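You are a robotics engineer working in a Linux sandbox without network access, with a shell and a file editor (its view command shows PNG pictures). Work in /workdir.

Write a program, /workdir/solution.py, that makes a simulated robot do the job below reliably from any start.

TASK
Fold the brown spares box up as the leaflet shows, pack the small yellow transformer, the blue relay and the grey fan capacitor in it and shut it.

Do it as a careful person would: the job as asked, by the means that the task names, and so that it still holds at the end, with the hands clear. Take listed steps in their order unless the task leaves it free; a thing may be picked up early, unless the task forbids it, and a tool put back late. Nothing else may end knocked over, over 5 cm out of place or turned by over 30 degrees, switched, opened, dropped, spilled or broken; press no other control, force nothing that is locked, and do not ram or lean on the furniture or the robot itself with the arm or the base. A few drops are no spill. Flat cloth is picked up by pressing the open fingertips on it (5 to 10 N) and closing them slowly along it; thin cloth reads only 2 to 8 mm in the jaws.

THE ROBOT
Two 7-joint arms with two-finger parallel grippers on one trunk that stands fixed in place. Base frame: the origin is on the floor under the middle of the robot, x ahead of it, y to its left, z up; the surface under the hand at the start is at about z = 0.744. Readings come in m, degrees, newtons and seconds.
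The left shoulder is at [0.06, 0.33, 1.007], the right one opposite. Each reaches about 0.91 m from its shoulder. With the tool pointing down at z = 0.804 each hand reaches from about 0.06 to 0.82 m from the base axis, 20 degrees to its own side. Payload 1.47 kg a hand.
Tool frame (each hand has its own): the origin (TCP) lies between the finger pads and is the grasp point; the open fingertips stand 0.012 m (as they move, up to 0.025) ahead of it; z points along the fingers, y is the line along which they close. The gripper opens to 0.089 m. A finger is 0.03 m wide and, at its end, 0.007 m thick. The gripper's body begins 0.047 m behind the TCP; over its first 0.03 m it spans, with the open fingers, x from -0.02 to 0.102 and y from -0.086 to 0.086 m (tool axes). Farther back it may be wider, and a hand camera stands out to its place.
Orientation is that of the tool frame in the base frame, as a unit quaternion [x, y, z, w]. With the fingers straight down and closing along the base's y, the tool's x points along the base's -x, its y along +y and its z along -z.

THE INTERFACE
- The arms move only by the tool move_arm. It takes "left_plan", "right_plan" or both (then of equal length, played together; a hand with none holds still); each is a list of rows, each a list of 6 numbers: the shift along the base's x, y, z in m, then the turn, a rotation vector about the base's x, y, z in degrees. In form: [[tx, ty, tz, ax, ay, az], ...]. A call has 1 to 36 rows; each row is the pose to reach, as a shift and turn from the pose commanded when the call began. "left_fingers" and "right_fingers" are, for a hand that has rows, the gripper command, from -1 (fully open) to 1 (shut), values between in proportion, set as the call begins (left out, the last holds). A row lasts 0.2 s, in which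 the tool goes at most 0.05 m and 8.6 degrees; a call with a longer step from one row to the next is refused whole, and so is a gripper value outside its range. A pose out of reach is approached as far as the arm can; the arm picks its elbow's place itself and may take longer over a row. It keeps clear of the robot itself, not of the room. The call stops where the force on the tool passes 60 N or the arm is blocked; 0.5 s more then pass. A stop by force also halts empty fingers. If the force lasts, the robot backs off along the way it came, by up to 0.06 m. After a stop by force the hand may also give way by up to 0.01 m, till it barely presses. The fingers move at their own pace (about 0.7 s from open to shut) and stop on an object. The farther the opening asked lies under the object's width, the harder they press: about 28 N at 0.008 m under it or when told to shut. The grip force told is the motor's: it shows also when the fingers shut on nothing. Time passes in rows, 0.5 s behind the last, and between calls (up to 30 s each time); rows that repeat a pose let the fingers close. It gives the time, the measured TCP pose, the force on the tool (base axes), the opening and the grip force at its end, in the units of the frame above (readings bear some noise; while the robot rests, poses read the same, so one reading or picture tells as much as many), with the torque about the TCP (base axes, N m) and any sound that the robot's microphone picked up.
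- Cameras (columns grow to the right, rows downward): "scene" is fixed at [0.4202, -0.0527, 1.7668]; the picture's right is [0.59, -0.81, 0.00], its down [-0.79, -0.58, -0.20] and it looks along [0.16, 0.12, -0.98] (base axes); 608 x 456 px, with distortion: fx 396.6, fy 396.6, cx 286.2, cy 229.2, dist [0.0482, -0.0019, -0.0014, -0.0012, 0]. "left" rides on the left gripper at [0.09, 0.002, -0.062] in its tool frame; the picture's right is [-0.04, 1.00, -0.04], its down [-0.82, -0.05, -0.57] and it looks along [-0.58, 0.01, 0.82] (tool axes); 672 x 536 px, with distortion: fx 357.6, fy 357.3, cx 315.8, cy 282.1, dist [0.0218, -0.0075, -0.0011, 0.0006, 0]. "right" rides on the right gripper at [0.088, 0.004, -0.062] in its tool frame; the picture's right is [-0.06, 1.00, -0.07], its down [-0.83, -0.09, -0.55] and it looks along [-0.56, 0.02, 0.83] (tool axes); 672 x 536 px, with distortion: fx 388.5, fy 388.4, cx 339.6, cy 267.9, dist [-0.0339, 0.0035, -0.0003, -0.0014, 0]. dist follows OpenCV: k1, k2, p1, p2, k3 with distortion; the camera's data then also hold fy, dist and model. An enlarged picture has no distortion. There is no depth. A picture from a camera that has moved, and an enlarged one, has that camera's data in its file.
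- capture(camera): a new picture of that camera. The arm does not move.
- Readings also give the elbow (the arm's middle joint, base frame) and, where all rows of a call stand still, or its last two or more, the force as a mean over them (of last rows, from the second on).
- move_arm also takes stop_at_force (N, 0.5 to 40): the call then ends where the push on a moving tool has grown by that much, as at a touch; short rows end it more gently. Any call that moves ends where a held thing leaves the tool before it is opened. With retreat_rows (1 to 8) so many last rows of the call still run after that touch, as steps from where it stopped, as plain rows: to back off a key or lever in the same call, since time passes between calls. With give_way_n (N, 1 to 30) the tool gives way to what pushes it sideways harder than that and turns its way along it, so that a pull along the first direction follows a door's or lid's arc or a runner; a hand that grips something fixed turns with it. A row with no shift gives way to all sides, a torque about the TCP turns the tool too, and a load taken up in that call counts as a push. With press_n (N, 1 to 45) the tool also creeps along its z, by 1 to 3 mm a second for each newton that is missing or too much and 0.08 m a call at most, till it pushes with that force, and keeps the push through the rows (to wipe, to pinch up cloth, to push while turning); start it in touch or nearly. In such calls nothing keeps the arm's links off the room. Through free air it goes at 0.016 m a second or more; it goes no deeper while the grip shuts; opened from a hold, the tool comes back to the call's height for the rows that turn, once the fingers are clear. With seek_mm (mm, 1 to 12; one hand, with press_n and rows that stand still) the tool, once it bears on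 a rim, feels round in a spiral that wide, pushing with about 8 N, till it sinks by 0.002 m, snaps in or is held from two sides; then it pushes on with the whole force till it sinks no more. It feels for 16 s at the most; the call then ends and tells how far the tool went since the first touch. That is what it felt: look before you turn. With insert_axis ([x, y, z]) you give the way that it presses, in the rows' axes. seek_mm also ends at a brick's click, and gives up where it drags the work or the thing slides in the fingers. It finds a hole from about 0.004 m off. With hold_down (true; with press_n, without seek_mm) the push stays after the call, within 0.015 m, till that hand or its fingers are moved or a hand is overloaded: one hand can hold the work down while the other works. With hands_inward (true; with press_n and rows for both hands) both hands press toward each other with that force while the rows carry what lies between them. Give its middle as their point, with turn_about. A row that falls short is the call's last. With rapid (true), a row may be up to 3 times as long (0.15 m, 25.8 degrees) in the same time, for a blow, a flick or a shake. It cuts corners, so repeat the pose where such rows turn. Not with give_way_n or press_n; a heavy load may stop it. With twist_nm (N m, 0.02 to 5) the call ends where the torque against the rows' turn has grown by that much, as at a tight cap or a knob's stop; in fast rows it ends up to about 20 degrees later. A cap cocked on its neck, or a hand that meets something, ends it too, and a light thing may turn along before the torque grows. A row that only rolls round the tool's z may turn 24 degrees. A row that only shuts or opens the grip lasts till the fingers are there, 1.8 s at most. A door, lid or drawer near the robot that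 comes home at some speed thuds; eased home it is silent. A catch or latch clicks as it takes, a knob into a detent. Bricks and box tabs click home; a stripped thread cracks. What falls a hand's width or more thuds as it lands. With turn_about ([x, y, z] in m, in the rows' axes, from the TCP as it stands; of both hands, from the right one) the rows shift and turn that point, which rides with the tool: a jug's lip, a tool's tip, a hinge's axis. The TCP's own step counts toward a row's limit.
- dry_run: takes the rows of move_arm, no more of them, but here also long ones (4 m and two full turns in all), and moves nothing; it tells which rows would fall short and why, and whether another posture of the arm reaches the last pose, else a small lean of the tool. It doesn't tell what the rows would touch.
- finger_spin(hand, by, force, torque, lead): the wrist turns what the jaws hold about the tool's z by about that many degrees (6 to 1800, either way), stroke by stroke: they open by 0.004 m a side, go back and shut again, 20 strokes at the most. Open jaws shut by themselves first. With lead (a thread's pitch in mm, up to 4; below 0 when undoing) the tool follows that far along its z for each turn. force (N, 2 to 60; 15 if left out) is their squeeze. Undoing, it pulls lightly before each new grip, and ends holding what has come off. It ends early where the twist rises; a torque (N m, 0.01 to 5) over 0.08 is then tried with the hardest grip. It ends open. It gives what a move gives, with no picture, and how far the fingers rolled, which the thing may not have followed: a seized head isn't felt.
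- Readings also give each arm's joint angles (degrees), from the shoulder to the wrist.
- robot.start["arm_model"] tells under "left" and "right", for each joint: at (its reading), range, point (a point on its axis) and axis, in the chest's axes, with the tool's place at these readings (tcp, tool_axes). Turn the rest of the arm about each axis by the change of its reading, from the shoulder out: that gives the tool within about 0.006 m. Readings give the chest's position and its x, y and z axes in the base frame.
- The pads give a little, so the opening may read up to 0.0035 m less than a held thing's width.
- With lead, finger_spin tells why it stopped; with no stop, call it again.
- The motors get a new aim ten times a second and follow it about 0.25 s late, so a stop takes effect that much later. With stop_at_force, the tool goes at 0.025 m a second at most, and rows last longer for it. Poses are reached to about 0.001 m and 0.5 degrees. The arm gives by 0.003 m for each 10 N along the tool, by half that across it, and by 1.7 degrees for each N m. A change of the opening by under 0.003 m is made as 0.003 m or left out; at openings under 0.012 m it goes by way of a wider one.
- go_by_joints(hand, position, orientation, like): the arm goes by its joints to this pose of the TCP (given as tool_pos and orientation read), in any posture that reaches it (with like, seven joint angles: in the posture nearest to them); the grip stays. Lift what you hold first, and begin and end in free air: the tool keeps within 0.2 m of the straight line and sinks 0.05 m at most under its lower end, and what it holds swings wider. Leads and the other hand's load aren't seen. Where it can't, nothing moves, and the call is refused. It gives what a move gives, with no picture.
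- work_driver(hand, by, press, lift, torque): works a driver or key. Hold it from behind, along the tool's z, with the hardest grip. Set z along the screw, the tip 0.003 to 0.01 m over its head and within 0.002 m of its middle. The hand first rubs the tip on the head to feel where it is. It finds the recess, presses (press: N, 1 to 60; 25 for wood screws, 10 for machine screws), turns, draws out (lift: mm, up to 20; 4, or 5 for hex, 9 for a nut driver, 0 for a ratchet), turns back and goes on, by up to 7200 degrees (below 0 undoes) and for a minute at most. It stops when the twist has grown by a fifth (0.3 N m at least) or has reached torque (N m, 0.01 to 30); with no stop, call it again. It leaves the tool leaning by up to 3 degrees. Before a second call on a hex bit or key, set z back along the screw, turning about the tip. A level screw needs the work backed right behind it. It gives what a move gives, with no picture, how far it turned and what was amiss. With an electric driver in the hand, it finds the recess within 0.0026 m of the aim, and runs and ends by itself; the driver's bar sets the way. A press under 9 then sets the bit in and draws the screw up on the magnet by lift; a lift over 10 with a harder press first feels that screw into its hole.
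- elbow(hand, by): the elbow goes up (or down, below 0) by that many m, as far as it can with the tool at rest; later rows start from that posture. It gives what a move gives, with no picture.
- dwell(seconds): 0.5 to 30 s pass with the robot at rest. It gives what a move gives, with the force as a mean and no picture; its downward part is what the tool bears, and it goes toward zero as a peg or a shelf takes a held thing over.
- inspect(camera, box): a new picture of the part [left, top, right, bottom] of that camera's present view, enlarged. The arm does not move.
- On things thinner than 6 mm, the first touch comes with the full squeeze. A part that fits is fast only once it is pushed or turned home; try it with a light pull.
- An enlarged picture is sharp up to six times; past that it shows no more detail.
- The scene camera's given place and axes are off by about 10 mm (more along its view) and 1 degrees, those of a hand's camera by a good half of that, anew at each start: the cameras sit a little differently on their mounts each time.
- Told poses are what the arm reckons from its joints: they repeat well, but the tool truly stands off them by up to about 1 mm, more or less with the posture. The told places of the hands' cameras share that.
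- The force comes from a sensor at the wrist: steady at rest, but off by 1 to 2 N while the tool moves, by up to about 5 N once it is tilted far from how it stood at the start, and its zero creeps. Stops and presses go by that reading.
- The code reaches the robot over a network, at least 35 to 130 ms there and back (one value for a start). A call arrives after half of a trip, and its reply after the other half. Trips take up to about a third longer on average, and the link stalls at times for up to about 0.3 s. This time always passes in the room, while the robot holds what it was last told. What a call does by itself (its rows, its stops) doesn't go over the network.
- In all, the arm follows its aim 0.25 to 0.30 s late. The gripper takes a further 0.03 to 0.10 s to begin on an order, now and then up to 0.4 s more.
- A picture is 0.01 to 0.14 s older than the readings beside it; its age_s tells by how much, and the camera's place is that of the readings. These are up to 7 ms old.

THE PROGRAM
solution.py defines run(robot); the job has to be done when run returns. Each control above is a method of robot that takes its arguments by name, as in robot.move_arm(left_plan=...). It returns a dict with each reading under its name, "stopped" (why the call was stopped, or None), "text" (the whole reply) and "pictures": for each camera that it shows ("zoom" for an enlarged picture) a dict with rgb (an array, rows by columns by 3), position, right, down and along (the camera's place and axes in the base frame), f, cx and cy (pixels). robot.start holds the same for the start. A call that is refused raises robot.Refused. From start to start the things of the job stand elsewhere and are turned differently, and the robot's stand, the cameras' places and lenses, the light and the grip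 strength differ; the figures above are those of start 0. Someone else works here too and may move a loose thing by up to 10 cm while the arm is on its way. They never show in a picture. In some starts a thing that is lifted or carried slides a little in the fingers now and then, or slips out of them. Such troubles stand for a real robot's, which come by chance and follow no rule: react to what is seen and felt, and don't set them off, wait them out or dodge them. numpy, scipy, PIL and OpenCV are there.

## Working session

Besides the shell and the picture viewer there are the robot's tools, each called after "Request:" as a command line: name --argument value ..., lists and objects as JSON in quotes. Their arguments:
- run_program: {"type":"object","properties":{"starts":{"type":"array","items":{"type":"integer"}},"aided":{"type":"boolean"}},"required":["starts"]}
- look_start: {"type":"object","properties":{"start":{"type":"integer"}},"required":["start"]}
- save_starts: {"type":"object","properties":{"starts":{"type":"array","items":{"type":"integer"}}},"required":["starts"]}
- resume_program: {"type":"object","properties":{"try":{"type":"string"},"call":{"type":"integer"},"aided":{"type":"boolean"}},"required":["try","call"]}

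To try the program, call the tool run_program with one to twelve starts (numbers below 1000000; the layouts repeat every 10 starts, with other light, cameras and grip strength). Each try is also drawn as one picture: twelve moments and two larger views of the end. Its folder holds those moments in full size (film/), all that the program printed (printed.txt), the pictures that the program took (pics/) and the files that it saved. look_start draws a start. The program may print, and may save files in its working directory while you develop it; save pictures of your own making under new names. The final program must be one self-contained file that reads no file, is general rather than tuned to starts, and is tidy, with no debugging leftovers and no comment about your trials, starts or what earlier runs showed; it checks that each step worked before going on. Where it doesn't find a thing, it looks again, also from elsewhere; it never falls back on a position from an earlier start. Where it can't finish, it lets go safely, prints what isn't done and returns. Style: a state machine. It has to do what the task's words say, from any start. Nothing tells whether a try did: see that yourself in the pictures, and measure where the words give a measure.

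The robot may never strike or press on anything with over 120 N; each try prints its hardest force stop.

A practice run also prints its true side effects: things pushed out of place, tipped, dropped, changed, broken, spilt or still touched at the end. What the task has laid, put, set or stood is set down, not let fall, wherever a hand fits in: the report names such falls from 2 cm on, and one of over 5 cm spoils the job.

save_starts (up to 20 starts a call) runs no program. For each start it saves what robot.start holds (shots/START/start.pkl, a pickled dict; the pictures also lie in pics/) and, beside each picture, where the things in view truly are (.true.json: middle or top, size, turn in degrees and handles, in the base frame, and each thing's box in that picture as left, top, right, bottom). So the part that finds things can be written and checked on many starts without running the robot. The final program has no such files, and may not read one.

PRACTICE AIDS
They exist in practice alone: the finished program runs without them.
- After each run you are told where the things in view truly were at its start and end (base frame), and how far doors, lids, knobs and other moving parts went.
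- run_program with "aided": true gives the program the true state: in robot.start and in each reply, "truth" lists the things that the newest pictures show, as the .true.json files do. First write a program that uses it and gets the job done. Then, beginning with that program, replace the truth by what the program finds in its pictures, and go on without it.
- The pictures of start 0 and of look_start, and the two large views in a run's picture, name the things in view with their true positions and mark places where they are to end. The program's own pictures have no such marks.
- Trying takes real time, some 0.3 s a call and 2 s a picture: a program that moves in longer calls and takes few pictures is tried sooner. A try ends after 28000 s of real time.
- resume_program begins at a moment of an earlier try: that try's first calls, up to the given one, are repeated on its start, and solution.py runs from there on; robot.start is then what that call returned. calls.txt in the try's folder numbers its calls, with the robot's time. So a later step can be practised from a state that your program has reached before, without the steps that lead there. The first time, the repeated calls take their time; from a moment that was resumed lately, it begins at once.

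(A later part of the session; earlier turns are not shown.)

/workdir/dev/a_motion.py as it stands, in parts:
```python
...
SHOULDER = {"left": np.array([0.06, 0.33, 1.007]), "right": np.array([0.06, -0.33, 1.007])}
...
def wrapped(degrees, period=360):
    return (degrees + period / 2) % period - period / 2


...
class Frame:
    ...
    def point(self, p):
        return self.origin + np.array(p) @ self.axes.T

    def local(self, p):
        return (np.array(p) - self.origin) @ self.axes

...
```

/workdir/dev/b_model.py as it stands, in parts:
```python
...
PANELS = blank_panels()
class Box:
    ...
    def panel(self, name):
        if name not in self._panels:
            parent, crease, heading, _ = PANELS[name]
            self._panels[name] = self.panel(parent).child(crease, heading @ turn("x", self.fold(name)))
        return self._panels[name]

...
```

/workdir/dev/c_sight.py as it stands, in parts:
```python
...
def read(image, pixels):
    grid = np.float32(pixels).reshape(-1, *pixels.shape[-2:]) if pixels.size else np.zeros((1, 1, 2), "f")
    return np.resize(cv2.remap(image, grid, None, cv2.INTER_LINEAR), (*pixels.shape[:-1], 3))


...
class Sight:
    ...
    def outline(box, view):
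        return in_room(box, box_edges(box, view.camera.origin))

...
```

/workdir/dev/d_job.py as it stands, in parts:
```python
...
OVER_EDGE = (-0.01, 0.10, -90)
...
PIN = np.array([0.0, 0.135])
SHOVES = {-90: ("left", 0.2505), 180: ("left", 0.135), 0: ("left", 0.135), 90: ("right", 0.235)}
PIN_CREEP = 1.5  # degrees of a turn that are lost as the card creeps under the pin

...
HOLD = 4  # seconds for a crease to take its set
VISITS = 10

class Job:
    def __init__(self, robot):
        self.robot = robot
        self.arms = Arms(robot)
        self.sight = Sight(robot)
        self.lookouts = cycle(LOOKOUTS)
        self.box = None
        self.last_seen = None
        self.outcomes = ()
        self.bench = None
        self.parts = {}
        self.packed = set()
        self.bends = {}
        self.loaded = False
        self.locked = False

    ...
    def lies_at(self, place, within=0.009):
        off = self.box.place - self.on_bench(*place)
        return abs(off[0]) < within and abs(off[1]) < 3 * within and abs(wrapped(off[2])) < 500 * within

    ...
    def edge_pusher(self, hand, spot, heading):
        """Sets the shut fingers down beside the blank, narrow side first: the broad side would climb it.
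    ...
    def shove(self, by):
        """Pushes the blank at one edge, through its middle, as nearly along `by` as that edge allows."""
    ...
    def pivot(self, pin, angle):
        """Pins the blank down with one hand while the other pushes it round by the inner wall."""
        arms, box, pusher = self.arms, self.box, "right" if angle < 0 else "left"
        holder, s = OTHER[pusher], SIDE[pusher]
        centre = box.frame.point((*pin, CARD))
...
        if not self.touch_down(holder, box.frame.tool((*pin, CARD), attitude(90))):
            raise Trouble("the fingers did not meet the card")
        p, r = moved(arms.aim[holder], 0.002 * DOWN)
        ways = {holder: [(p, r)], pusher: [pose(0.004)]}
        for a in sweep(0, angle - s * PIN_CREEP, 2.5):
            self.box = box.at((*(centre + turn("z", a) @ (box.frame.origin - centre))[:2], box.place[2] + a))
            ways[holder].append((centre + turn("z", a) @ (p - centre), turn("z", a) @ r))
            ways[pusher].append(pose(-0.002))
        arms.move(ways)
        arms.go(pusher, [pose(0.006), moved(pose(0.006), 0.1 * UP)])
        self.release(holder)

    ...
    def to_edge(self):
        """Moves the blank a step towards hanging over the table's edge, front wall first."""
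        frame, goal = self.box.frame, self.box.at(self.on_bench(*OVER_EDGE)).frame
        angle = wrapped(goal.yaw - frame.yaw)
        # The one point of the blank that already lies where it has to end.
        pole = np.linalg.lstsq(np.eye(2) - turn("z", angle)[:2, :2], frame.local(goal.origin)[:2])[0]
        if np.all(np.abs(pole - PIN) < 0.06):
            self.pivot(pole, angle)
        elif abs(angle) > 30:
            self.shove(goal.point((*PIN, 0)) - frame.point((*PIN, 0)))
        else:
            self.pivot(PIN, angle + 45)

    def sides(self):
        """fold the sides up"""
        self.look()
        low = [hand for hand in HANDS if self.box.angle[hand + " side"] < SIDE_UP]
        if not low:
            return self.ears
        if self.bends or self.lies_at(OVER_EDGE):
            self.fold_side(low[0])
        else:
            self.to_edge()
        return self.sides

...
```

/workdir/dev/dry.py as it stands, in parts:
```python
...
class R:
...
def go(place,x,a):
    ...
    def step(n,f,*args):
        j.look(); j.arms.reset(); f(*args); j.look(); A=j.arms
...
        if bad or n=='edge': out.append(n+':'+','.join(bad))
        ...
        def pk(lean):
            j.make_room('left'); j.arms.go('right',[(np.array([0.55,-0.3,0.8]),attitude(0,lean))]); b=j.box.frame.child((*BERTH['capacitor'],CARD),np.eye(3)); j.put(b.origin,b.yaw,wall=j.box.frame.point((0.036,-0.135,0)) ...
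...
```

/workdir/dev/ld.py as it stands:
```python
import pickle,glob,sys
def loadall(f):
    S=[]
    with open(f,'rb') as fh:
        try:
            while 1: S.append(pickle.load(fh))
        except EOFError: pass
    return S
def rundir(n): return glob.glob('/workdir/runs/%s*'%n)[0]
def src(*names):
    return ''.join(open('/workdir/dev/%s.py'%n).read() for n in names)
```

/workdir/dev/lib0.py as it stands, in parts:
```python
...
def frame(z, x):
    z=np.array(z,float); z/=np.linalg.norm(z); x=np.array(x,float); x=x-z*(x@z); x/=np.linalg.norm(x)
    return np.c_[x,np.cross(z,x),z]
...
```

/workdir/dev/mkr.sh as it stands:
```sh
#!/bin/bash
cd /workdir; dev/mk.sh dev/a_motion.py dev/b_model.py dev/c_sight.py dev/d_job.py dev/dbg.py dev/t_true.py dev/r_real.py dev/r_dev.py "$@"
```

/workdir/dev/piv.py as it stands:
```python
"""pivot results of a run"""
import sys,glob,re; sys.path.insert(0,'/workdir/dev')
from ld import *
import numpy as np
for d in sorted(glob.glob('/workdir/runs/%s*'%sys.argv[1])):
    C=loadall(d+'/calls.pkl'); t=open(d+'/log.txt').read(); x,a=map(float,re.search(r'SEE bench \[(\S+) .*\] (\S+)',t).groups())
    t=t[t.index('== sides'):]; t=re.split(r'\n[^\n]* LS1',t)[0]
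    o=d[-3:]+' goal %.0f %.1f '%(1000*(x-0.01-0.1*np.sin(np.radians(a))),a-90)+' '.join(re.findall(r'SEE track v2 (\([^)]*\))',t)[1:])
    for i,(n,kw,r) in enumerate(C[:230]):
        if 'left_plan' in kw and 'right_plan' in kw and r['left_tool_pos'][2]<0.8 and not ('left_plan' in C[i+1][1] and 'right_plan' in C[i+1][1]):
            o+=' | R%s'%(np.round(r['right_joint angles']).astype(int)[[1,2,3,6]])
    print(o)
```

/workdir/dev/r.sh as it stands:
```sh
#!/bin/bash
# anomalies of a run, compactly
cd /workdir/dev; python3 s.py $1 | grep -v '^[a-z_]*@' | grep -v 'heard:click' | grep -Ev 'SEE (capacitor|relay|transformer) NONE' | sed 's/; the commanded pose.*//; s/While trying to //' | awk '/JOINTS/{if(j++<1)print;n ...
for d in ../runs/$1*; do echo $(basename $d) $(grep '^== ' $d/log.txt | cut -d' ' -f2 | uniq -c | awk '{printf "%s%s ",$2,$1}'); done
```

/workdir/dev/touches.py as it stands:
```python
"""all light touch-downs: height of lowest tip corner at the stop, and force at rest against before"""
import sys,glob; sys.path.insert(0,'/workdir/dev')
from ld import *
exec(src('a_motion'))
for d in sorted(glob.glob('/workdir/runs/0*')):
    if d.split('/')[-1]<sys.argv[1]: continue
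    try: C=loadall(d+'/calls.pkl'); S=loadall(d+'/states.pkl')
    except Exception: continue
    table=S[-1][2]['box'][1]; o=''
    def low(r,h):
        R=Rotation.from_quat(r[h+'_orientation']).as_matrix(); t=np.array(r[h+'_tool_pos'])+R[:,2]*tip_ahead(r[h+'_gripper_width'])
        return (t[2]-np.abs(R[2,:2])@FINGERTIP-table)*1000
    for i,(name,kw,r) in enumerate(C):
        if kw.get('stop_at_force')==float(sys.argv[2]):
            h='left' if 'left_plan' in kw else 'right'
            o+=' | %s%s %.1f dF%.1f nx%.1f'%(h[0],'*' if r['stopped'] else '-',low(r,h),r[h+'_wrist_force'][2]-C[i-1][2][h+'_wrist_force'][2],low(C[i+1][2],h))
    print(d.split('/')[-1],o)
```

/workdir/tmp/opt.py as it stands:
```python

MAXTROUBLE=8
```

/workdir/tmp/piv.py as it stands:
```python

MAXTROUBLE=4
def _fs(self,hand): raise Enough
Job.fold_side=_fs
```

```bash
cd /workdir; python3 - <<'E'
d=open('dev/d_job.py').read()
def rep(x,y):
    global d
    assert d.count(x)==1,(x,d.count(x)); d=d.replace(x,y)
rep('pushes it round by the inner wall.','pushes its front end round.')
rep('''        pose = self.edge_pusher(pusher, (s * 0.0827, -0.157), 90 + 90 * s)
''','''        try:
            pose = self.edge_pusher(pusher, self.levers[0] * (s, 1), 90 + 90 * s)
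        except Trouble:
            self.levers = self.levers[::-1]
            raise
''')
rep('''PIN_CREEP = 1.5''','''LEVERS = np.array([(0.0827, -0.157), (0.1335, -0.093)])  # edges to turn it by: inner wall, else front ear
PIN_CREEP = 1.0''')
rep('''        self.box = None
        self.last_seen''','''        self.levers = LEVERS
        self.box = None
        self.last_seen''')
rep('''        elif abs(angle) > 30:
            self.shove(goal.point((*PIN, 0)) - frame.point((*PIN, 0)))
        else:
            self.pivot(PIN, angle + 45)
''','''        elif abs(angle) < 30:
            self.pivot(PIN, angle + 45)
        elif angle > -98:
            self.shove(shift)
        # It points at the back of the table, where other things stand: turn it as soon as it is in reach.
        elif np.hypot(*(frame.point((*LEVERS[0], 0)) - SHOULDER["right"])[:2]) < 0.78:
            self.pivot(PIN, angle + 85)
        else:
            self.shove(shift / 2)
''')
rep('''        angle = wrapped(goal.yaw - frame.yaw)
''','''        angle, shift = wrapped(goal.yaw - frame.yaw), goal.point((*PIN, 0)) - frame.point((*PIN, 0))
''')
rep('self.lies_at(OVER_EDGE):','self.lies_at(OVER_EDGE, 0.011):')
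rep('VISITS = 10','VISITS = 14')
open('dev/d_job.py','w').write(d)
E
cat dev/dry.py
```

```text
"""offline reach / clearance check of all steps with ideal outcomes"""
import sys; sys.path.insert(0,'/workdir/dev')
from ld import *
exec(src('a_motion','b_model','c_sight','d_job','dbg','t_true'))
YAW=[2,17,-23,-31,-48,0,13,-4,-33,-2]
class FA(Arms):
    def __init__(s): s.aim={h:(np.array([0.5,-0.2*SIDE[h],1.0]),UPRIGHT) for h in HANDS}; s.j=dict(left=0,right=0); s.reset()
    def reset(s): s.sp=dict(left=1,right=1); s.cl=(1,); s.xmin=1
    def pose(s,h): return s.aim[h]
    def opening(s,h): return s.fake
    def straighten(s,h): pass
    def move(s,ways,jaws=None,step=0.04,angle=8.0,carrying=False,**o):
        s.j.update(jaws or {}); rows=s._rows(ways,max(step,0.01),angle)
        for i in range(len(next(iter(rows.values())))):
            for h in rows: s.aim[h]=rows[h][i]; s.sp[h]=min(s.sp[h],spare_reach(h,s.aim[h]))
            if i%2==0: s.cl=min(s.cl,clearance(s.aim['left'],s.j['left'],s.aim['right'],s.j['right']))
        return o.get('stop_at_force',6)!=6
class FS:
    def shoot(s,h): pass
    def track(s,box,*a): return box
class R:
    def dwell(s,**k): pass
def go(place,x,a):
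    j=Job.__new__(Job); j.robot=R(); j.arms=FA(); j.arms.fake=0.003; j.box=Box(place,0.742); j.bench=Frame((x,0,0.742),turn('z',a)); j.bends={}; j.locked=False; j.outcomes=(); j.sight=FS(); out=[]
    def step(n,f,*args):
        j.look(); j.arms.reset(); f(*args); j.look(); A=j.arms
        bad=['%s%d'%(h[0],A.sp[h]*1000) for h in HANDS if A.sp[h]<0.025]+(['near%d%s'%(A.cl[0]*1000,A.cl[1:])] if A.cl[0]<0.002 else [])
        if bad or n=='edge': out.append(n+':'+','.join(bad))
    for k in range(6):
        if j.lies_at(OVER_EDGE): break
        step('edge',j.to_edge)
    if len(sys.argv)>1:
        for h in HANDS: step('side',j.fold_side,h); j.box=j.box.bent({h+' side':90,h+' front ear':-35,h+' back ear':-35})
        for h in HANDS: step('ears',j.fold_ears,h,[h+' front ear',h+' back ear'])
        step('front',j.raise_front); step('slide',j.slide_tray,SIDEWAYS); step('curl',j.start_curl); j.box=j.box.bent(dict(front=52,inner=42)); j.arms.fake=0.009
        step('roll',j.roll_front); j.arms.fake=0.003; step('lock',j.lock_tabs); step('back',j.raise_back); j.box=j.box.bent(dict(back=42))
        step('wings',lambda:(j.take_lid(),j.fold_wing('right'),j.fold_wing('left'),j.carry(PACKING))); step('flap',j.fold_flap); j.box=j.box.bent(dict(flap=55)); j.arms.fake=0.045
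        def pk(lean):
            j.make_room('left'); j.arms.go('right',[(np.array([0.55,-0.3,0.8]),attitude(0,lean))]); b=j.box.frame.child((*BERTH['capacitor'],CARD),np.eye(3)); j.put(b.origin,b.yaw,wall=j.box.frame.point((0.036,-0.135,0)))
        step('pack',pk,0); step('shut',j.shut_lid)
    return out
for n,(k,(x,a)) in enumerate(TABLES.items()): print(n,go((*k,YAW[n]),x,a))
```

```bash
cd /workdir; python3 - <<'E'
s=open('dev/dry.py').read()
s=s.replace("j.bends={};","j.bends={}; j.levers=LEVERS; j.last_seen=j.box.place;")
s=s.replace("if bad or n=='edge': out.append(n+':'+','.join(bad))","""if n=='edge': n='(%.0f,%.0f,%.0f far%.0f)'%(*j.bench.local(j.box.frame.origin)[:2]*1000,j.box.place[2]-a,1000*max(j.bench.local(j.box.panel(p).point(np.c_[P.outline,0*P.outline[:,0]]))[:,0].max() for p,P in PANELS.items()))
        if bad or '(' in n: out.append(n+':'+','.join(bad))""")
i=s.index("        def pk(lean)"); k=s.index("step('shut'")
s=s[:i]+"        "+s[k:]
s+='''print('far-left, pointing out',go((0.575,0.323,27),0.419,7)); print(go((0.63,0.25,15),0.45,-6))
'''
open('dev/dry.py','w').write(s)
E
python3 dev/dry.py; sed -i 's/in enumerate(C):/in enumerate(C[:-1]):/' dev/touches.py; dev/mkr.sh tmp/piv.py
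```

```text
0 ['(141,-36,4 far281):', '(-10,102,-91 far297):']
1 ['(66,146,-6 far212):', '(85,-37,-6 far231):', '(-10,102,-91 far297):']
2 ['(59,-18,-29 far284):l19', '(-10,102,-91 far297):']
3 ['(33,-6,-33 far268):', '(-10,102,-91 far297):']
4 ['(24,10,-48 far296):l11', '(-10,102,-91 far297):']
5 ['(138,-34,6 far283):', '(-10,102,-91 far297):']
6 ['(159,-36,6 far303):', '(-10,103,-91 far296):']
7 ['(126,-40,-7 far278):', '(-10,103,-91 far296):']
8 ['(50,-12,-34 far287):', '(-10,102,-91 far297):']
9 ['(135,-35,4 far276):', '(-10,102,-91 far297):']
far-left, pointing out ['(217,142,20 far381):', '(228,62,20 far392):', '(187,37,20 far352):', '(-11,102,-91 far296):']
['(176,123,21 far341):', '(113,114,-6 far260):', '(111,-34,-6 far257):', '(-10,102,-91 far297):']
```

```bash
cd /workdir; python3 - <<'E'
d=open('dev/d_job.py').read()
i=d.index('        if np.all(np.abs(pole - PIN) < 0.06):'); j=d.index('    def sides(self):')
d=d[:i]+'''        # Pushed along while it points at the back of the table, it would get among the things there.
        points_away = angle < -98
        if points_away and np.hypot(*(frame.point((*LEVERS[0], 0)) - SHOULDER["right"])[:2]) < 0.8:
            self.pivot(PIN, angle + 86)
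        elif np.all(np.abs(pole - PIN) < 0.06):
            self.pivot(pole, angle)
        elif abs(angle) > 30:
            self.shove(shift / 2 if points_away else shift)
        else:
            self.pivot(PIN, angle + 45)

'''+d[j:]
open('dev/d_job.py','w').write(d)
E
python3 dev/dry.py | sed -n '2p;11,12p'; dev/mkr.sh tmp/opt.py
```

```text
1 ['(68,146,-5 far210):', '(90,-37,-5 far233):', '(-10,102,-91 far297):']
far-left, pointing out ['(217,142,20 far381):', '(228,62,20 far392):', '(170,55,-5 far312):', '(140,-43,-5 far282):', '(-10,103,-91 far296):']
['(176,123,21 far341):', '(116,114,-5 far258):', '(113,-34,-5 far256):', '(-10,102,-91 far297):']
```

Request:
run_program --starts '[31,41]' --aided true

```text
start 31: the program ran to its end; ended at 953 s after 488 calls; force stops 0; side effects: none; picture: runs/066_start31/film.png
truly, at the start (base frame, m): brown spares box middle [0.599, 0.141, 0.751], turned 17.0 degrees; small yellow transformer middle [0.513, -0.128, 0.762], turned -59.0 degrees; brown spares box inside top [0.598, 0.143, 0.752], turned 17.0 degrees; blue relay middle [0.691, -0.077, 0.76], turned -148.0 degrees; grey fan capacitor middle [0.635, -0.163, 0.76], turned 164.0 degrees; brown spares box left back ear middle [0.464, 0.204, 0.751], turned to 0.0 degrees (shut 90.0, open 0.0); brown spares box left side middle [0.493, 0.109, 0.751], turned to 0.0 degrees (shut 90.0, open 0.0); brown spares box left lid wing middle [0.445, 0.302, 0.751], turned to 0.0 degrees (shut 90.0, open 0.0); brown spares box left front ear middle [0.523, 0.011, 0.751], turned to -0.0 degrees (shut 90.0, open 0.0); brown spares box back wall middle [0.569, 0.237, 0.751], turned to -0.0 degrees (shut 90.0, open 0.0); brown spares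 box lid middle [0.541, 0.329, 0.751], turned to -0.0 degrees (shut 90.0, open 0.0); brown spares box front wall middle [0.629, 0.045, 0.751], turned to -0.0 degrees (shut 90.0, open 0.0); brown spares box inner wall middle [0.645, -0.007, 0.751], turned to -0.0 degrees (shut 90.0, open 0.0); brown spares box wall top middle [0.637, 0.019, 0.751], turned to -0.0 degrees (shut 90.0, open 0.0); brown spares box right back ear middle [0.675, 0.269, 0.751], turned to 0.0 degrees (shut 90.0, open 0.0); brown spares box right side middle [0.705, 0.174, 0.751], turned to 0.0 degrees (shut 90.0, open 0.0)
truly, at the end (base frame, m): brown spares box middle [0.564, -0.007, 0.751], turned 0.0 degrees; brown spares box inside top [0.564, -0.005, 0.752], turned 0.0 degrees; brown spares box wall top middle [0.564, -0.08, 0.799], turned to 86.7 degrees (shut 90.0, open 0.0); brown spares box lid flap middle [0.564, -0.072, 0.777], turned to 86.2 degrees (shut 90.0, open 0.0); brown spares box front wall middle [0.564, -0.084, 0.775], turned to 89.4 degrees (shut 90.0, open 0.0); brown spares box inner wall middle [0.564, -0.077, 0.776], turned to 92.4 degrees (shut 90.0, open 0.0); brown spares box lid middle [0.564, 0.0, 0.798], turned to 93.5 degrees (shut 90.0, open 0.0); brown spares box left lid wing middle [0.483, -0.002, 0.779], turned to 94.3 degrees (shut 90.0, open 0.0); brown spares box left side middle [0.477, -0.007, 0.775], turned to 90.1 degrees (shut 90.0, open 0.0); brown spares box back wall middle [0.564, 0.071, 0.775], turned to 87.4 degrees (shut 90.0, open 0.0); brown spares box right lid wing middle [0.644, -0.003, 0.779], turned to 94.9 degrees (shut 90.0, open 0.0); brown spares box right side middle [0.65, -0.007, 0.775], turned to 91.2 degrees (shut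 90.0, open 0.0)
truly, parts that move: brown spares box left back ear turns from 90 (shut) to 0 (open) degrees: 0 at the start, -73.7 to 158.1 on the way, 89.4 at the end; brown spares box left side turns from 90 (shut) to 0 (open) degrees: 0 at the start, 0 to 159.4 on the way, 90.1 at the end; brown spares box left lid wing turns from 90 (shut) to 0 (open) degrees: 0 at the start, -0.1 to 165.4 on the way, 94.3 at the end; brown spares box left front ear turns from 90 (shut) to 0 (open) degrees: -0 at the start, -71 to 154.4 on the way, 89.6 at the end; brown spares box back wall turns from 90 (shut) to 0 (open) degrees: -0 at the start, -1.1 to 90.6 on the way, 87.4 at the end; brown spares box lid turns from 90 (shut) to 0 (open) degrees: -0 at the start, -0.2 to 93.5 on the way, 93.5 at the end; brown spares box front wall turns from 90 (shut) to 0 (open) degrees: -0 at the start, -1.9 to 90.6 on the way, 89.4 at the end; brown spares box inner wall turns from 90 (shut) to 0 (open) degrees: -0 at the start, -0.1 to 109.1 on the way, 92.4 at the end

start 41: the program ran to its end; ended at 947 s after 486 calls; force stops 0; side effects: none; picture: runs/066_start41/film.png
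truly, at the start (base frame, m): brown spares box middle [0.599, 0.141, 0.751], turned 17.0 degrees; small yellow transformer middle [0.513, -0.128, 0.762], turned -59.0 degrees; brown spares box inside top [0.598, 0.143, 0.752], turned 17.0 degrees; blue relay middle [0.691, -0.077, 0.76], turned -148.0 degrees; grey fan capacitor middle [0.635, -0.163, 0.76], turned 164.0 degrees; brown spares box left back ear middle [0.464, 0.204, 0.751], turned to 0.0 degrees (shut 90.0, open 0.0); brown spares box left side middle [0.493, 0.109, 0.751], turned to 0.0 degrees (shut 90.0, open 0.0); brown spares box left lid wing middle [0.445, 0.302, 0.751], turned to 0.0 degrees (shut 90.0, open 0.0); brown spares box back wall middle [0.569, 0.237, 0.751], turned to -0.0 degrees (shut 90.0, open 0.0); brown spares box left front ear middle [0.523, 0.011, 0.751], turned to -0.0 degrees (shut 90.0, open 0.0); brown spares box lid middle [0.541, 0.329, 0.751], turned to -0.0 degrees (shut 90.0, open 0.0); brown spares box front wall middle [0.629, 0.045, 0.751], turned to -0.0 degrees (shut 90.0, open 0.0); brown spares box wall top middle [0.637, 0.019, 0.751], turned to -0.0 degrees (shut 90.0, open 0.0); brown spares box inner wall middle [0.645, -0.007, 0.751], turned to -0.0 degrees (shut 90.0, open 0.0); brown spares box right back ear middle [0.675, 0.269, 0.751], turned to 0.0 degrees (shut 90.0, open 0.0); brown spares box right side middle [0.705, 0.174, 0.751], turned to 0.0 degrees (shut 90.0, open 0.0)
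truly, at the end (base frame, m): brown spares box middle [0.563, -0.003, 0.751], turned 0.0 degrees; brown spares box inside top [0.563, -0.002, 0.752], turned 0.0 degrees; brown spares box wall top middle [0.562, -0.077, 0.799], turned to 85.0 degrees (shut 90.0, open 0.0); brown spares box lid flap middle [0.562, -0.069, 0.779], turned to 86.9 degrees (shut 90.0, open 0.0); brown spares box front wall middle [0.562, -0.08, 0.775], turned to 89.4 degrees (shut 90.0, open 0.0); brown spares box inner wall middle [0.562, -0.073, 0.776], turned to 94.1 degrees (shut 90.0, open 0.0); brown spares box lid middle [0.563, 0.004, 0.799], turned to 92.7 degrees (shut 90.0, open 0.0); brown spares box left lid wing middle [0.482, 0.001, 0.781], turned to 95.5 degrees (shut 90.0, open 0.0); brown spares box left side middle [0.476, -0.003, 0.775], turned to 90.3 degrees (shut 90.0, open 0.0); brown spares box back wall middle [0.563, 0.074, 0.775], turned to 87.4 degrees (shut 90.0, open 0.0); brown spares box right lid wing middle [0.642, 0.0, 0.781], turned to 97.4 degrees (shut 90.0, open 0.0); brown spares box right side middle [0.648, -0.004, 0.775], turned to 91.4 degrees (shut 90.0, open 0.0)
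truly, parts that move: brown spares box left back ear turns from 90 (shut) to 0 (open) degrees: 0 at the start, -74.1 to 156.8 on the way, 89.4 at the end; brown spares box left side turns from 90 (shut) to 0 (open) degrees: 0 at the start, 0 to 159.5 on the way, 90.3 at the end; brown spares box left lid wing turns from 90 (shut) to 0 (open) degrees: 0 at the start, -0.1 to 163.9 on the way, 95.5 at the end; brown spares box back wall turns from 90 (shut) to 0 (open) degrees: -0 at the start, -1 to 90.5 on the way, 87.4 at the end; brown spares box left front ear turns from 90 (shut) to 0 (open) degrees: -0 at the start, -70.1 to 153.3 on the way, 89.6 at the end; brown spares box lid turns from 90 (shut) to 0 (open) degrees: -0 at the start, -1 to 92.7 on the way, 92.7 at the end; brown spares box front wall turns from 90 (shut) to 0 (open) degrees: -0 at the start, -1.9 to 90.6 on the way, 89.4 at the end; brown spares box wall top turns from 90 (shut) to 0 (open) degrees: -0 at the start, -0.6 to 97.8 on the way, 85 at the end
```

```bash
cd /workdir; dev/r.sh 066; python3 dev/piv.py 066
```

```text
##### 066_start31 488 953.0 s capture
END  
##### 066_start41 486 946.6 s capture
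END  
066_start31 survey1 clear4 sides6 ears3 front_wall2 roll5 back_wall2 wings2 flap2 pack4 shut2 END1
066_start41 survey1 clear4 sides6 ears3 front_wall2 roll5 back_wall2 wings2 flap2 pack4 shut2 END1
t31 goal 453 -96.2 (530 143 -10.5) (528 -48 -9.6) (458 105 -96.5) | R[ 35   4 104  58] | R[ 13   4 139 155]
t41 goal 454 -96.4 (531 144 -10.5) (528 -49 -9.4) (462 105 -96.3) | R[ 35  -3 105  54] | R[ 17  36 137 170]
```

```bash
cd /workdir && cat dev/mk.sh && dev/mk.sh dev/a_motion.py dev/b_model.py dev/c_sight.py dev/d_job.py && wc solution.py && python3 -c "import ast;ast.parse(open('solution.py').read())" && sed -n 1,420p solution.py
```

```text
#!/bin/bash
cd /workdir; cat "$@" > solution.py; python3 -m py_compile solution.py
 1429  7963 68215 solution.py
"""Folds the spares box, packs the three parts in it and shuts it.

The box is tracked by fitting a jointed model of the blank to edges in the hand cameras' pictures.
Each state of the job looks first, acts only on what is still undone, and names the next state.
"""
import re
from collections import Counter
from itertools import cycle, product
from typing import NamedTuple

import cv2
import numpy as np
from scipy.optimize import least_squares
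from scipy.spatial.transform import Rotation

HANDS = ("left", "right")
SIDE = {"left": -1, "right": 1}
OTHER = {"left": "right", "right": "left"}
SHOULDER = {"left": np.array([0.06, 0.33, 1.007]), "right": np.array([0.06, -0.33, 1.007])}
ELBOW_UP = [0, 5, 0, 120, 0, 65, 0]
JAW_MAX = 0.0889
FINGERTIP = np.array([0.015, 0.0065])  # half the size of the shut fingers' end
UPRIGHT = np.diag([1.0, -1.0, -1.0])
UP = np.array([0.0, 0.0, 1.0])
DOWN = -UP


# ---------------------------------------------------------------- geometry

def turn(axis, degrees):
    c, s = np.cos(np.radians(degrees)), np.sin(np.radians(degrees))
    return np.array({"x": ((1, 0, 0), (0, c, -s), (0, s, c)),
                     "y": ((c, 0, s), (0, 1, 0), (-s, 0, c)),
                     "z": ((c, -s, 0), (s, c, 0), (0, 0, 1))}[axis])


def attitude(camera, to_x=0.0, to_y=0.0):
    """Fingers down, camera at the azimuth `camera`, wrist leaning towards +x and +y."""
    return turn("y", to_x) @ turn("x", -to_y) @ turn("z", camera) @ UPRIGHT


def sweep(first, last, step):
    return np.linspace(first, last, int(np.ceil(abs(last - first) / step)) + 1)


def wrapped(degrees, period=360):
    return (degrees + period / 2) % period - period / 2


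def moved(pose, by):
    return pose[0] + by, pose[1]


def tip_ahead(opening):
    """How far the fingertips stand ahead of the TCP."""
    return np.sqrt(0.055 ** 2 - (0.0355 - (JAW_MAX - opening) / 2) ** 2) - 0.030


def fingers(opening):
    """Points all over the two fingers, which thicken towards their roots, in the tool's axes."""
    return np.array([(x, side * (opening / 2 + share * (0.007 + 0.45 * up)), tip_ahead(opening) - up)
                     for x, side, share, up in product((-0.015, 0, 0.015), (-1, 1), (0, 0.5, 1), (0, 0.012, 0.04))])


def spare_reach(hand, pose):
    """How much the arm could still stretch at this pose."""
    p, r = pose
    to_shoulder = SHOULDER[hand] - (p - 0.247 * r[:, 2])
    along = to_shoulder @ r[:, 2]
    return 0.649 - np.hypot(along, np.linalg.norm(to_shoulder - along * r[:, 2]) - 0.076)


class Frame:
    """A place and axes in the base frame. Its methods take points and attitudes in its own axes."""

    def __init__(self, origin, axes):
        self.origin, self.axes = np.array(origin, float), axes

    @property
    def yaw(self):
        return np.degrees(np.arctan2(self.axes[1, 0], self.axes[0, 0]))

    def point(self, p):
        return self.origin + np.array(p) @ self.axes.T

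    def local(self, p):
        return (np.array(p) - self.origin) @ self.axes

    def child(self, offset, rotation):
        return Frame(self.point(offset), self.axes @ rotation)

    def tool(self, point, att, jaw=0.0, finger=0):
        """Tool pose with the middle of the fingertips, or the edge of pad `finger` (+-1), at a point."""
        r = self.axes @ att
        return self.point(point) - r @ [0, finger * jaw / 2, tip_ahead(jaw)], r

    def touch(self, point, att, push):
        """Tool pose in which the leading edge of the shut fingers, pushing along `push`, is at a point."""
        lead = np.clip(5 * (np.array(push) @ att)[:2], -1, 1) * FINGERTIP
        return self.tool(np.array(point) - att[:, :2] @ lead, att)

    def bear(self, point, att, push):
        """Like touch, but the middle of the fingertips stays over the point while they roll."""
        rise = np.abs(np.array(push) @ att)[:2] @ FINGERTIP
        return self.tool(np.array(point) - rise * np.array(push), att)


class Trouble(Exception):
    """A step did not go as planned."""


# ---------------------------------------------------------------- arms

class Arms:
    """Moves the hands through absolute poses (position, rotation matrix)."""

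    def __init__(self, robot):
        self.robot = robot
        self.reading = robot.start
        self.aim = {hand: self.pose(hand) for hand in HANDS}

    def pose(self, hand):
        return (np.array(self.reading[hand + "_tool_pos"]),
                Rotation.from_quat(self.reading[hand + "_orientation"]).as_matrix())

    def opening(self, hand):
        return self.reading[hand + "_gripper_width"]

    def fingertips(self, hand):
        p, r = self.pose(hand)
        return p + r[:, 2] * tip_ahead(self.opening(hand))

    def give(self, hand):
        """How far the load on a hand has pushed it off its aim."""
        return self.pose(hand)[0] - self.aim[hand][0]

    def _rows(self, ways, step, angle):
        rows = {hand: [self.aim[hand]] for hand in ways}
        for i in range(max(map(len, ways.values()))):
            legs = {}
            for hand, way in ways.items():
                (p0, r0), (p1, r1) = rows[hand][-1], way[min(i, len(way) - 1)]
                legs[hand] = p0, r0, p1 - p0, Rotation.from_matrix(r1 @ r0.T).as_rotvec()
            count = int(np.ceil(max(max(np.linalg.norm(d) / step, np.degrees(np.linalg.norm(v)) / angle, 1)
                                    for _, _, d, v in legs.values()) - 1e-6))
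            for hand, (p0, r0, d, v) in legs.items():
                rows[hand] += [(p0 + d * k / count, Rotation.from_rotvec(v * k / count).as_matrix() @ r0)
                               for k in range(1, count + 1)]
        return {hand: poses[1:] for hand, poses in rows.items()}

    def move(self, ways, jaws=None, step=0.04, angle=8.0, carrying=False, **options):
        """Leads each hand through its poses. Tells whether an asked-for touch ended the move."""
        rows = self._rows(ways, step, angle)
        for hand, opening in (jaws or {}).items():
            options[hand + "_fingers"] = float(np.clip(1 - 2 * opening / JAW_MAX, -1, 1))
        while all(rows.values()):
            plans = {}
            for hand, poses in rows.items():
                p0, r0 = self.aim[hand]
                plans[hand + "_plan"] = [
                    np.r_[p - p0, Rotation.from_matrix(r @ r0.T).as_rotvec(degrees=True)].tolist()
                    for p, r in poses[:36]]
            self.reading = self.robot.move_arm(**plans, **options)
            why = self.reading["stopped"]
            for hand, poses in rows.items():
                self.aim[hand] = self.pose(hand) if why else poses[:36][-1]
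            if "out of reach" in self.reading["text"] and max(np.linalg.norm(self.give(hand)) for hand in rows) > 0.01:
                self.aim.update({hand: self.pose(hand) for hand in rows})
                raise Trouble("a pose is out of reach")
            if not why:
                rows = {hand: poses[36:] for hand, poses in rows.items()}
            elif "left the tool" in why and not carrying:
                # Empty fingers that come off the card are reported as a lost load.
                done = int(re.search(r"row (\d+)", why).group(1)) - 1
                rows = self._rows({hand: poses[min(done, len(poses) - 1):] for hand, poses in rows.items()},
                                  step, angle)
            elif "as was asked" in why:
                return True
            else:
                raise Trouble(why)
        return False

    def go(self, hand, way, jaw=None, **options):
        return self.move({hand: way}, None if jaw is None else {hand: jaw}, **options)

    def approach(self, hand, way, **options):
        """A move on which the hand should meet nothing."""
        if self.go(hand, way, stop_at_force=6, **options):
            raise Trouble(f"the {hand} hand met something on its way")

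    def feel(self, hand, pose, step, **options):
        """Creeps towards a pose and tells whether the hand met something. A touch counts once it repeats."""
        for _ in range(5):
            before = self.pose(hand)[0]
            if not self.go(hand, [pose], step=step, stop_at_force=3.5, **options):
                return False
            if np.linalg.norm(self.pose(hand)[0] - before) < 0.0007:
                break
        return True

    def shift(self, hand, by, **options):
        return self.go(hand, [moved(self.aim[hand], by)], **options)

    def set_jaw(self, hand, opening):
        self.go(hand, [self.aim[hand]] * 2, jaw=opening)

    def let_go(self, hand, jaw, back):
        self.set_jaw(hand, jaw)
        self.shift(hand, -back * self.aim[hand][1][:, 2])

    def retreat(self, hand, by):
        """Shifts the hand from where it really is, drawing it in if the arm would be stretched."""
        self.aim[hand] = self.pose(hand)
        pose = moved(self.aim[hand], by)
        missing = max(0.0, 0.01 - spare_reach(hand, pose))
        self.go(hand, [moved(pose, 1.5 * missing * (SHOULDER[hand] - pose[0]))], step=0.02)

    def straighten(self, hand):
        """Brings a drifted or overstretched elbow back over the arm; the hand must be in free air."""
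        _, _, swivel, elbow, *_ = self.reading[hand + "_joint angles"]
        if abs(swivel) > 20 or elbow < 25:
            p, r = self.aim[hand]
            try:
                self.reading = self.robot.go_by_joints(
                    hand=hand, position=p.tolist(), orientation=Rotation.from_matrix(r).as_quat().tolist(),
                    like=ELBOW_UP)
            except self.robot.Refused:
                return
            if self.reading["stopped"]:
                self.aim[hand] = self.pose(hand)


# ---------------------------------------------------------------- the box and the parts

CARD = 0.003
HALF_X, HALF_Y = 0.0865, 0.0765  # the base, between its creases; +y is towards the lid
LID_LENGTH = 0.1423
WALL_HEIGHT = 0.0515
PINS = 0.008  # how far terminals may stand out of a part's body, along its x
EDGE_ON = turn("x", 90)  # in a panel's axes: fingers astride it, pointing at its crease


class Panel(NamedTuple):
    """A panel of the blank. Its x runs along its crease, y away from it, z out of its inner face."""
    parent: str
    crease: np.ndarray
    heading: np.ndarray
    outline: np.ndarray


def blank_panels():
    """The cutting pattern, given in mm."""
    def mirrored(*half):
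        return list(half) + [(-x, y) for x, y in half[::-1]]

    pattern = {
        "base": (None, (0, 0), 0, mirrored((86.5, -76.5), (86.5, 76.5))),
        "front": ("base", (0, -76.5), 180, mirrored((88.2, 0), (88.2, 49))),
        "top": ("front", (0, 49), 0, mirrored((84.5, 0), (84.5, 6.5))),
        "inner": ("top", (0, 6.5), 0, mirrored((84.5, 0), (81, 45.5))),
        "back": ("base", (0, 76.5), 0, mirrored((86.3, 0), (86.3, 48.2))),
        "lid": ("back", (0, 48.2), 0, mirrored((82.5, 0), (82.5, 142.3))),
        "flap": ("lid", (0, 142.3), 0, mirrored((77, 0), (65, 38.5))),
    }
    front_ear = ((3.2, 0), (3.2, 60.2), (36.5, 60.2), (47, 40.2), (47, 0))
    back_ear = ((3.2, 0), (3.2, 55.2), (36, 55.2), (46, 35.2), (46, 0))
    wing = ((6.3, 0), (13, 15), (27, 27), (49, 39.5), (119.3, 39.5), (134.8, 0))
    for name, s in SIDE.items():
        side = name + " side"
        pattern[side] = ("base", (s * 86.5, 0), -90 * s, mirrored((73.3, 0), (73.3, 48.5)))
        pattern[name + " front ear"] = (side, (s * 73.3, 0), -90 * s, [(-s * x, y) for x, y in front_ear])
        pattern[name + " back ear"] = (side, (-s * 73.3, 0), 90 * s, [(s * x, y) for x, y in back_ear])
        pattern[name + " wing"] = ("lid", (s * 82, 0), -90 * s, [(-s * x, y) for x, y in wing])
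    return {name: Panel(parent, np.r_[crease, 0] / 1000, turn("z", heading), np.array(outline) / 1000)
            for name, (parent, crease, heading, outline) in pattern.items()}


PANELS = blank_panels()


class Box:
    """Where the box stands (x, y, yaw, table height) and how far each crease is folded.

    The angle of "inner" is the whole curl of the inner wall against the front wall; the narrow
    wall top between them takes its share of that.
    """

    def __init__(self, place, table, angle=None):
        self.place, self.table = np.array(place, float), table
        self.angle = dict(angle or dict.fromkeys(PANELS, 0.0))
        self.frame = Frame((*self.place[:2], table), turn("z", self.place[2]))
        self._panels = {"base": self.frame.child((0, 0, CARD / 2), np.eye(3))}

    def at(self, place):
        return Box(place, self.table, self.angle)

    def bent(self, angles):
        return Box(self.place, self.table, {**self.angle, **angles})

    def fold(self, name):
        """The angle between a panel and its parent."""
        if name not in ("top", "inner"):
            return self.angle[name]
        top = np.interp(self.angle["inner"], [0, 45, 110, 179], [0, 42, 58, 80])
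        return top if name == "top" else self.angle["inner"] - top

    def panel(self, name):
        if name not in self._panels:
            parent, crease, heading, _ = PANELS[name]
            self._panels[name] = self.panel(parent).child(crease, heading @ turn("x", self.fold(name)))
        return self._panels[name]

    def outside(self, name, x, y):
        """A point on a panel's outer face and the direction that folds it, in the box's axes."""
        panel = self.panel(name)
        return self.frame.local(panel.point((x, y, -CARD / 2))), panel.axes[:, 2] @ self.frame.axes


class Part(NamedTuple):
    """A part's body: the frame under its middle and its size. It is best gripped along its y."""
    frame: Frame
    size: np.ndarray


class Grip(NamedTuple):
    """Where the fingertips stand on a part, in its axes."""
    tips: np.ndarray
    attitude: np.ndarray
    width: float


# ---------------------------------------------------------------- seeing

class View:
    """A hand camera's picture. Its edges are kept as a field of doubled gradient directions."""

    CONTRASTS = np.float32([[0.33, 1.0, -0.8], [0.33, 0.0, 1.6], [0.33, -1.0, -0.8]])

    def __init__(self, picture, hand, mounts):
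        self.hand, self.mounts = hand, mounts
        self.told = Frame(picture["position"], np.c_[picture["right"], picture["down"], picture["along"]])
        self.focal = np.array([picture["f"], picture.get("fy", picture["f"])])
        self.centre = np.array([picture["cx"], picture["cy"]])
        self.distortion = picture.get("dist", np.zeros(5))
        rgb = cv2.GaussianBlur(np.float32(picture["rgb"]), (0, 0), 0.7)
        colour = np.log(rgb / np.median(rgb) + 0.1) @ self.CONTRASTS  # light, warm, green
        self.colour = cv2.GaussianBlur(colour, (0, 0), 5)
        gx, gy = (cv2.Sobel(colour, cv2.CV_32F, *order, scale=1 / 8) for order in ((1, 0), (0, 1)))
        xx, yy, xy = ((a * b).sum(axis=2) for a, b in ((gx, gx), (gy, gy), (gx, gy)))
        energy = 2.75 * cv2.GaussianBlur(xx + yy, (0, 0), 2) + 0.03 ** 2
        black = cv2.erode(np.uint8(rgb.max(axis=2) < 0.33 * np.median(rgb)), np.ones((15, 15)))
        clear = 1 - np.float32(cv2.dilate(black, np.ones((25, 25))))
        self._fields = {0: np.dstack([(xx - yy) / energy * clear, 2 * xy / energy * clear, clear])}

    @property
    def camera(self):
        mount = self.mounts[self.hand]
        return self.told.child(mount[:3], cv2.Rodrigues(np.radians(mount[3:]))[0])

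    def project(self, points):
        local = self.camera.local(points)
        x, y = (np.clip(local[..., i] / np.maximum(local[..., 2], 0.001), -2, 2) for i in (0, 1))
        k1, k2, p1, p2, k3 = self.distortion
        r2 = x * x + y * y
        gain = 1 + r2 * (k1 + r2 * (k2 + r2 * k3)) + 2 * (p1 * y + p2 * x)
        return self.centre + self.focal * np.stack([x * gain + p2 * r2, y * gain + p1 * r2], axis=-1)

    def trace(self, points, tangents):
        """Pixels of points on edges, the edges' normals there and their pixels per mm."""
        pixels = self.project(points)
        along = self.project(points + 0.001 * tangents) - pixels
        scale = np.linalg.norm(along, axis=-1) + 1e-9
        return pixels, along[..., ::-1] * (1, -1) / scale[..., None], scale

    def match(self, pixels, normals, blur=0, doubt=0.0):
        """About 1 where the picture has such an edge, -doubt where it has none, 0 where it is hidden."""
        if blur not in self._fields:
            self._fields[blur] = cv2.GaussianBlur(self._fields[0], (0, 0), blur)
            self._fields[blur][..., :2] *= np.hypot(1, blur)
        field = read(self._fields[blur], pixels)
        nx, ny = normals[..., 0], normals[..., 1]
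        return field[..., 0] * (nx * nx - ny * ny) + field[..., 1] * 2 * nx * ny - doubt * field[..., 2]

    def support(self, points, tangents, blur=0, doubt=0.0):
        """How well each row of edge points lies on the picture's edges."""
        pixels, normals, scale = self.trace(points, tangents)
        return (self.match(pixels, normals, blur, doubt) * np.minimum(scale, 1)).sum(axis=-1)


def read(image, pixels):
    grid = np.float32(pixels).reshape(-1, *pixels.shape[-2:]) if pixels.size else np.zeros((1, 1, 2), "f")
    return np.resize(cv2.remap(image, grid, None, cv2.INTER_LINEAR), (*pixels.shape[:-1], 3))


def placed(places, points, moving=True):
    """Points, given in a thing's own axes, at each of many places (x, y, yaw)."""
    c, s = np.cos(np.radians(places[:, 2:3])), np.sin(np.radians(places[:, 2:3]))
    x, y, z = np.moveaxis(points, -1, 0)
    return np.stack([c * x - s * y + moving * places[:, :1], s * x + c * y + moving * places[:, 1:2], z + 0 * c], -1)


def search(score, guesses, step, blurs):
    """Narrows guesses, about `step` apart, down to the one that scores best on ever sharper edges."""
    dice = np.random.default_rng(0)
    for blur in blurs:
        scores = np.concatenate([score(part, blur) for part in np.array_split(guesses, len(guesses) // 500 + 1)])
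        best = guesses[np.argsort(-scores)[:30]]
        jitter = dice.normal(size=(600, len(step))) * step * 0.45 * blur / blurs[0]
        guesses = np.vstack([best, np.resize(best, jitter.shape) + jitter])
    return best[0], scores.max()


def grid(centre, reach, step):
    axes = [c + s * np.arange(-round(r / s), round(r / s) + 1) for c, r, s in zip(centre, reach, step)]
    return np.stack(np.meshgrid(*axes, indexing="ij"), axis=-1).reshape(-1, len(axes))


class Rim(NamedTuple):
    """Points round a panel with their outward normals, and the panel's bounding lines."""
    points: np.ndarray
```

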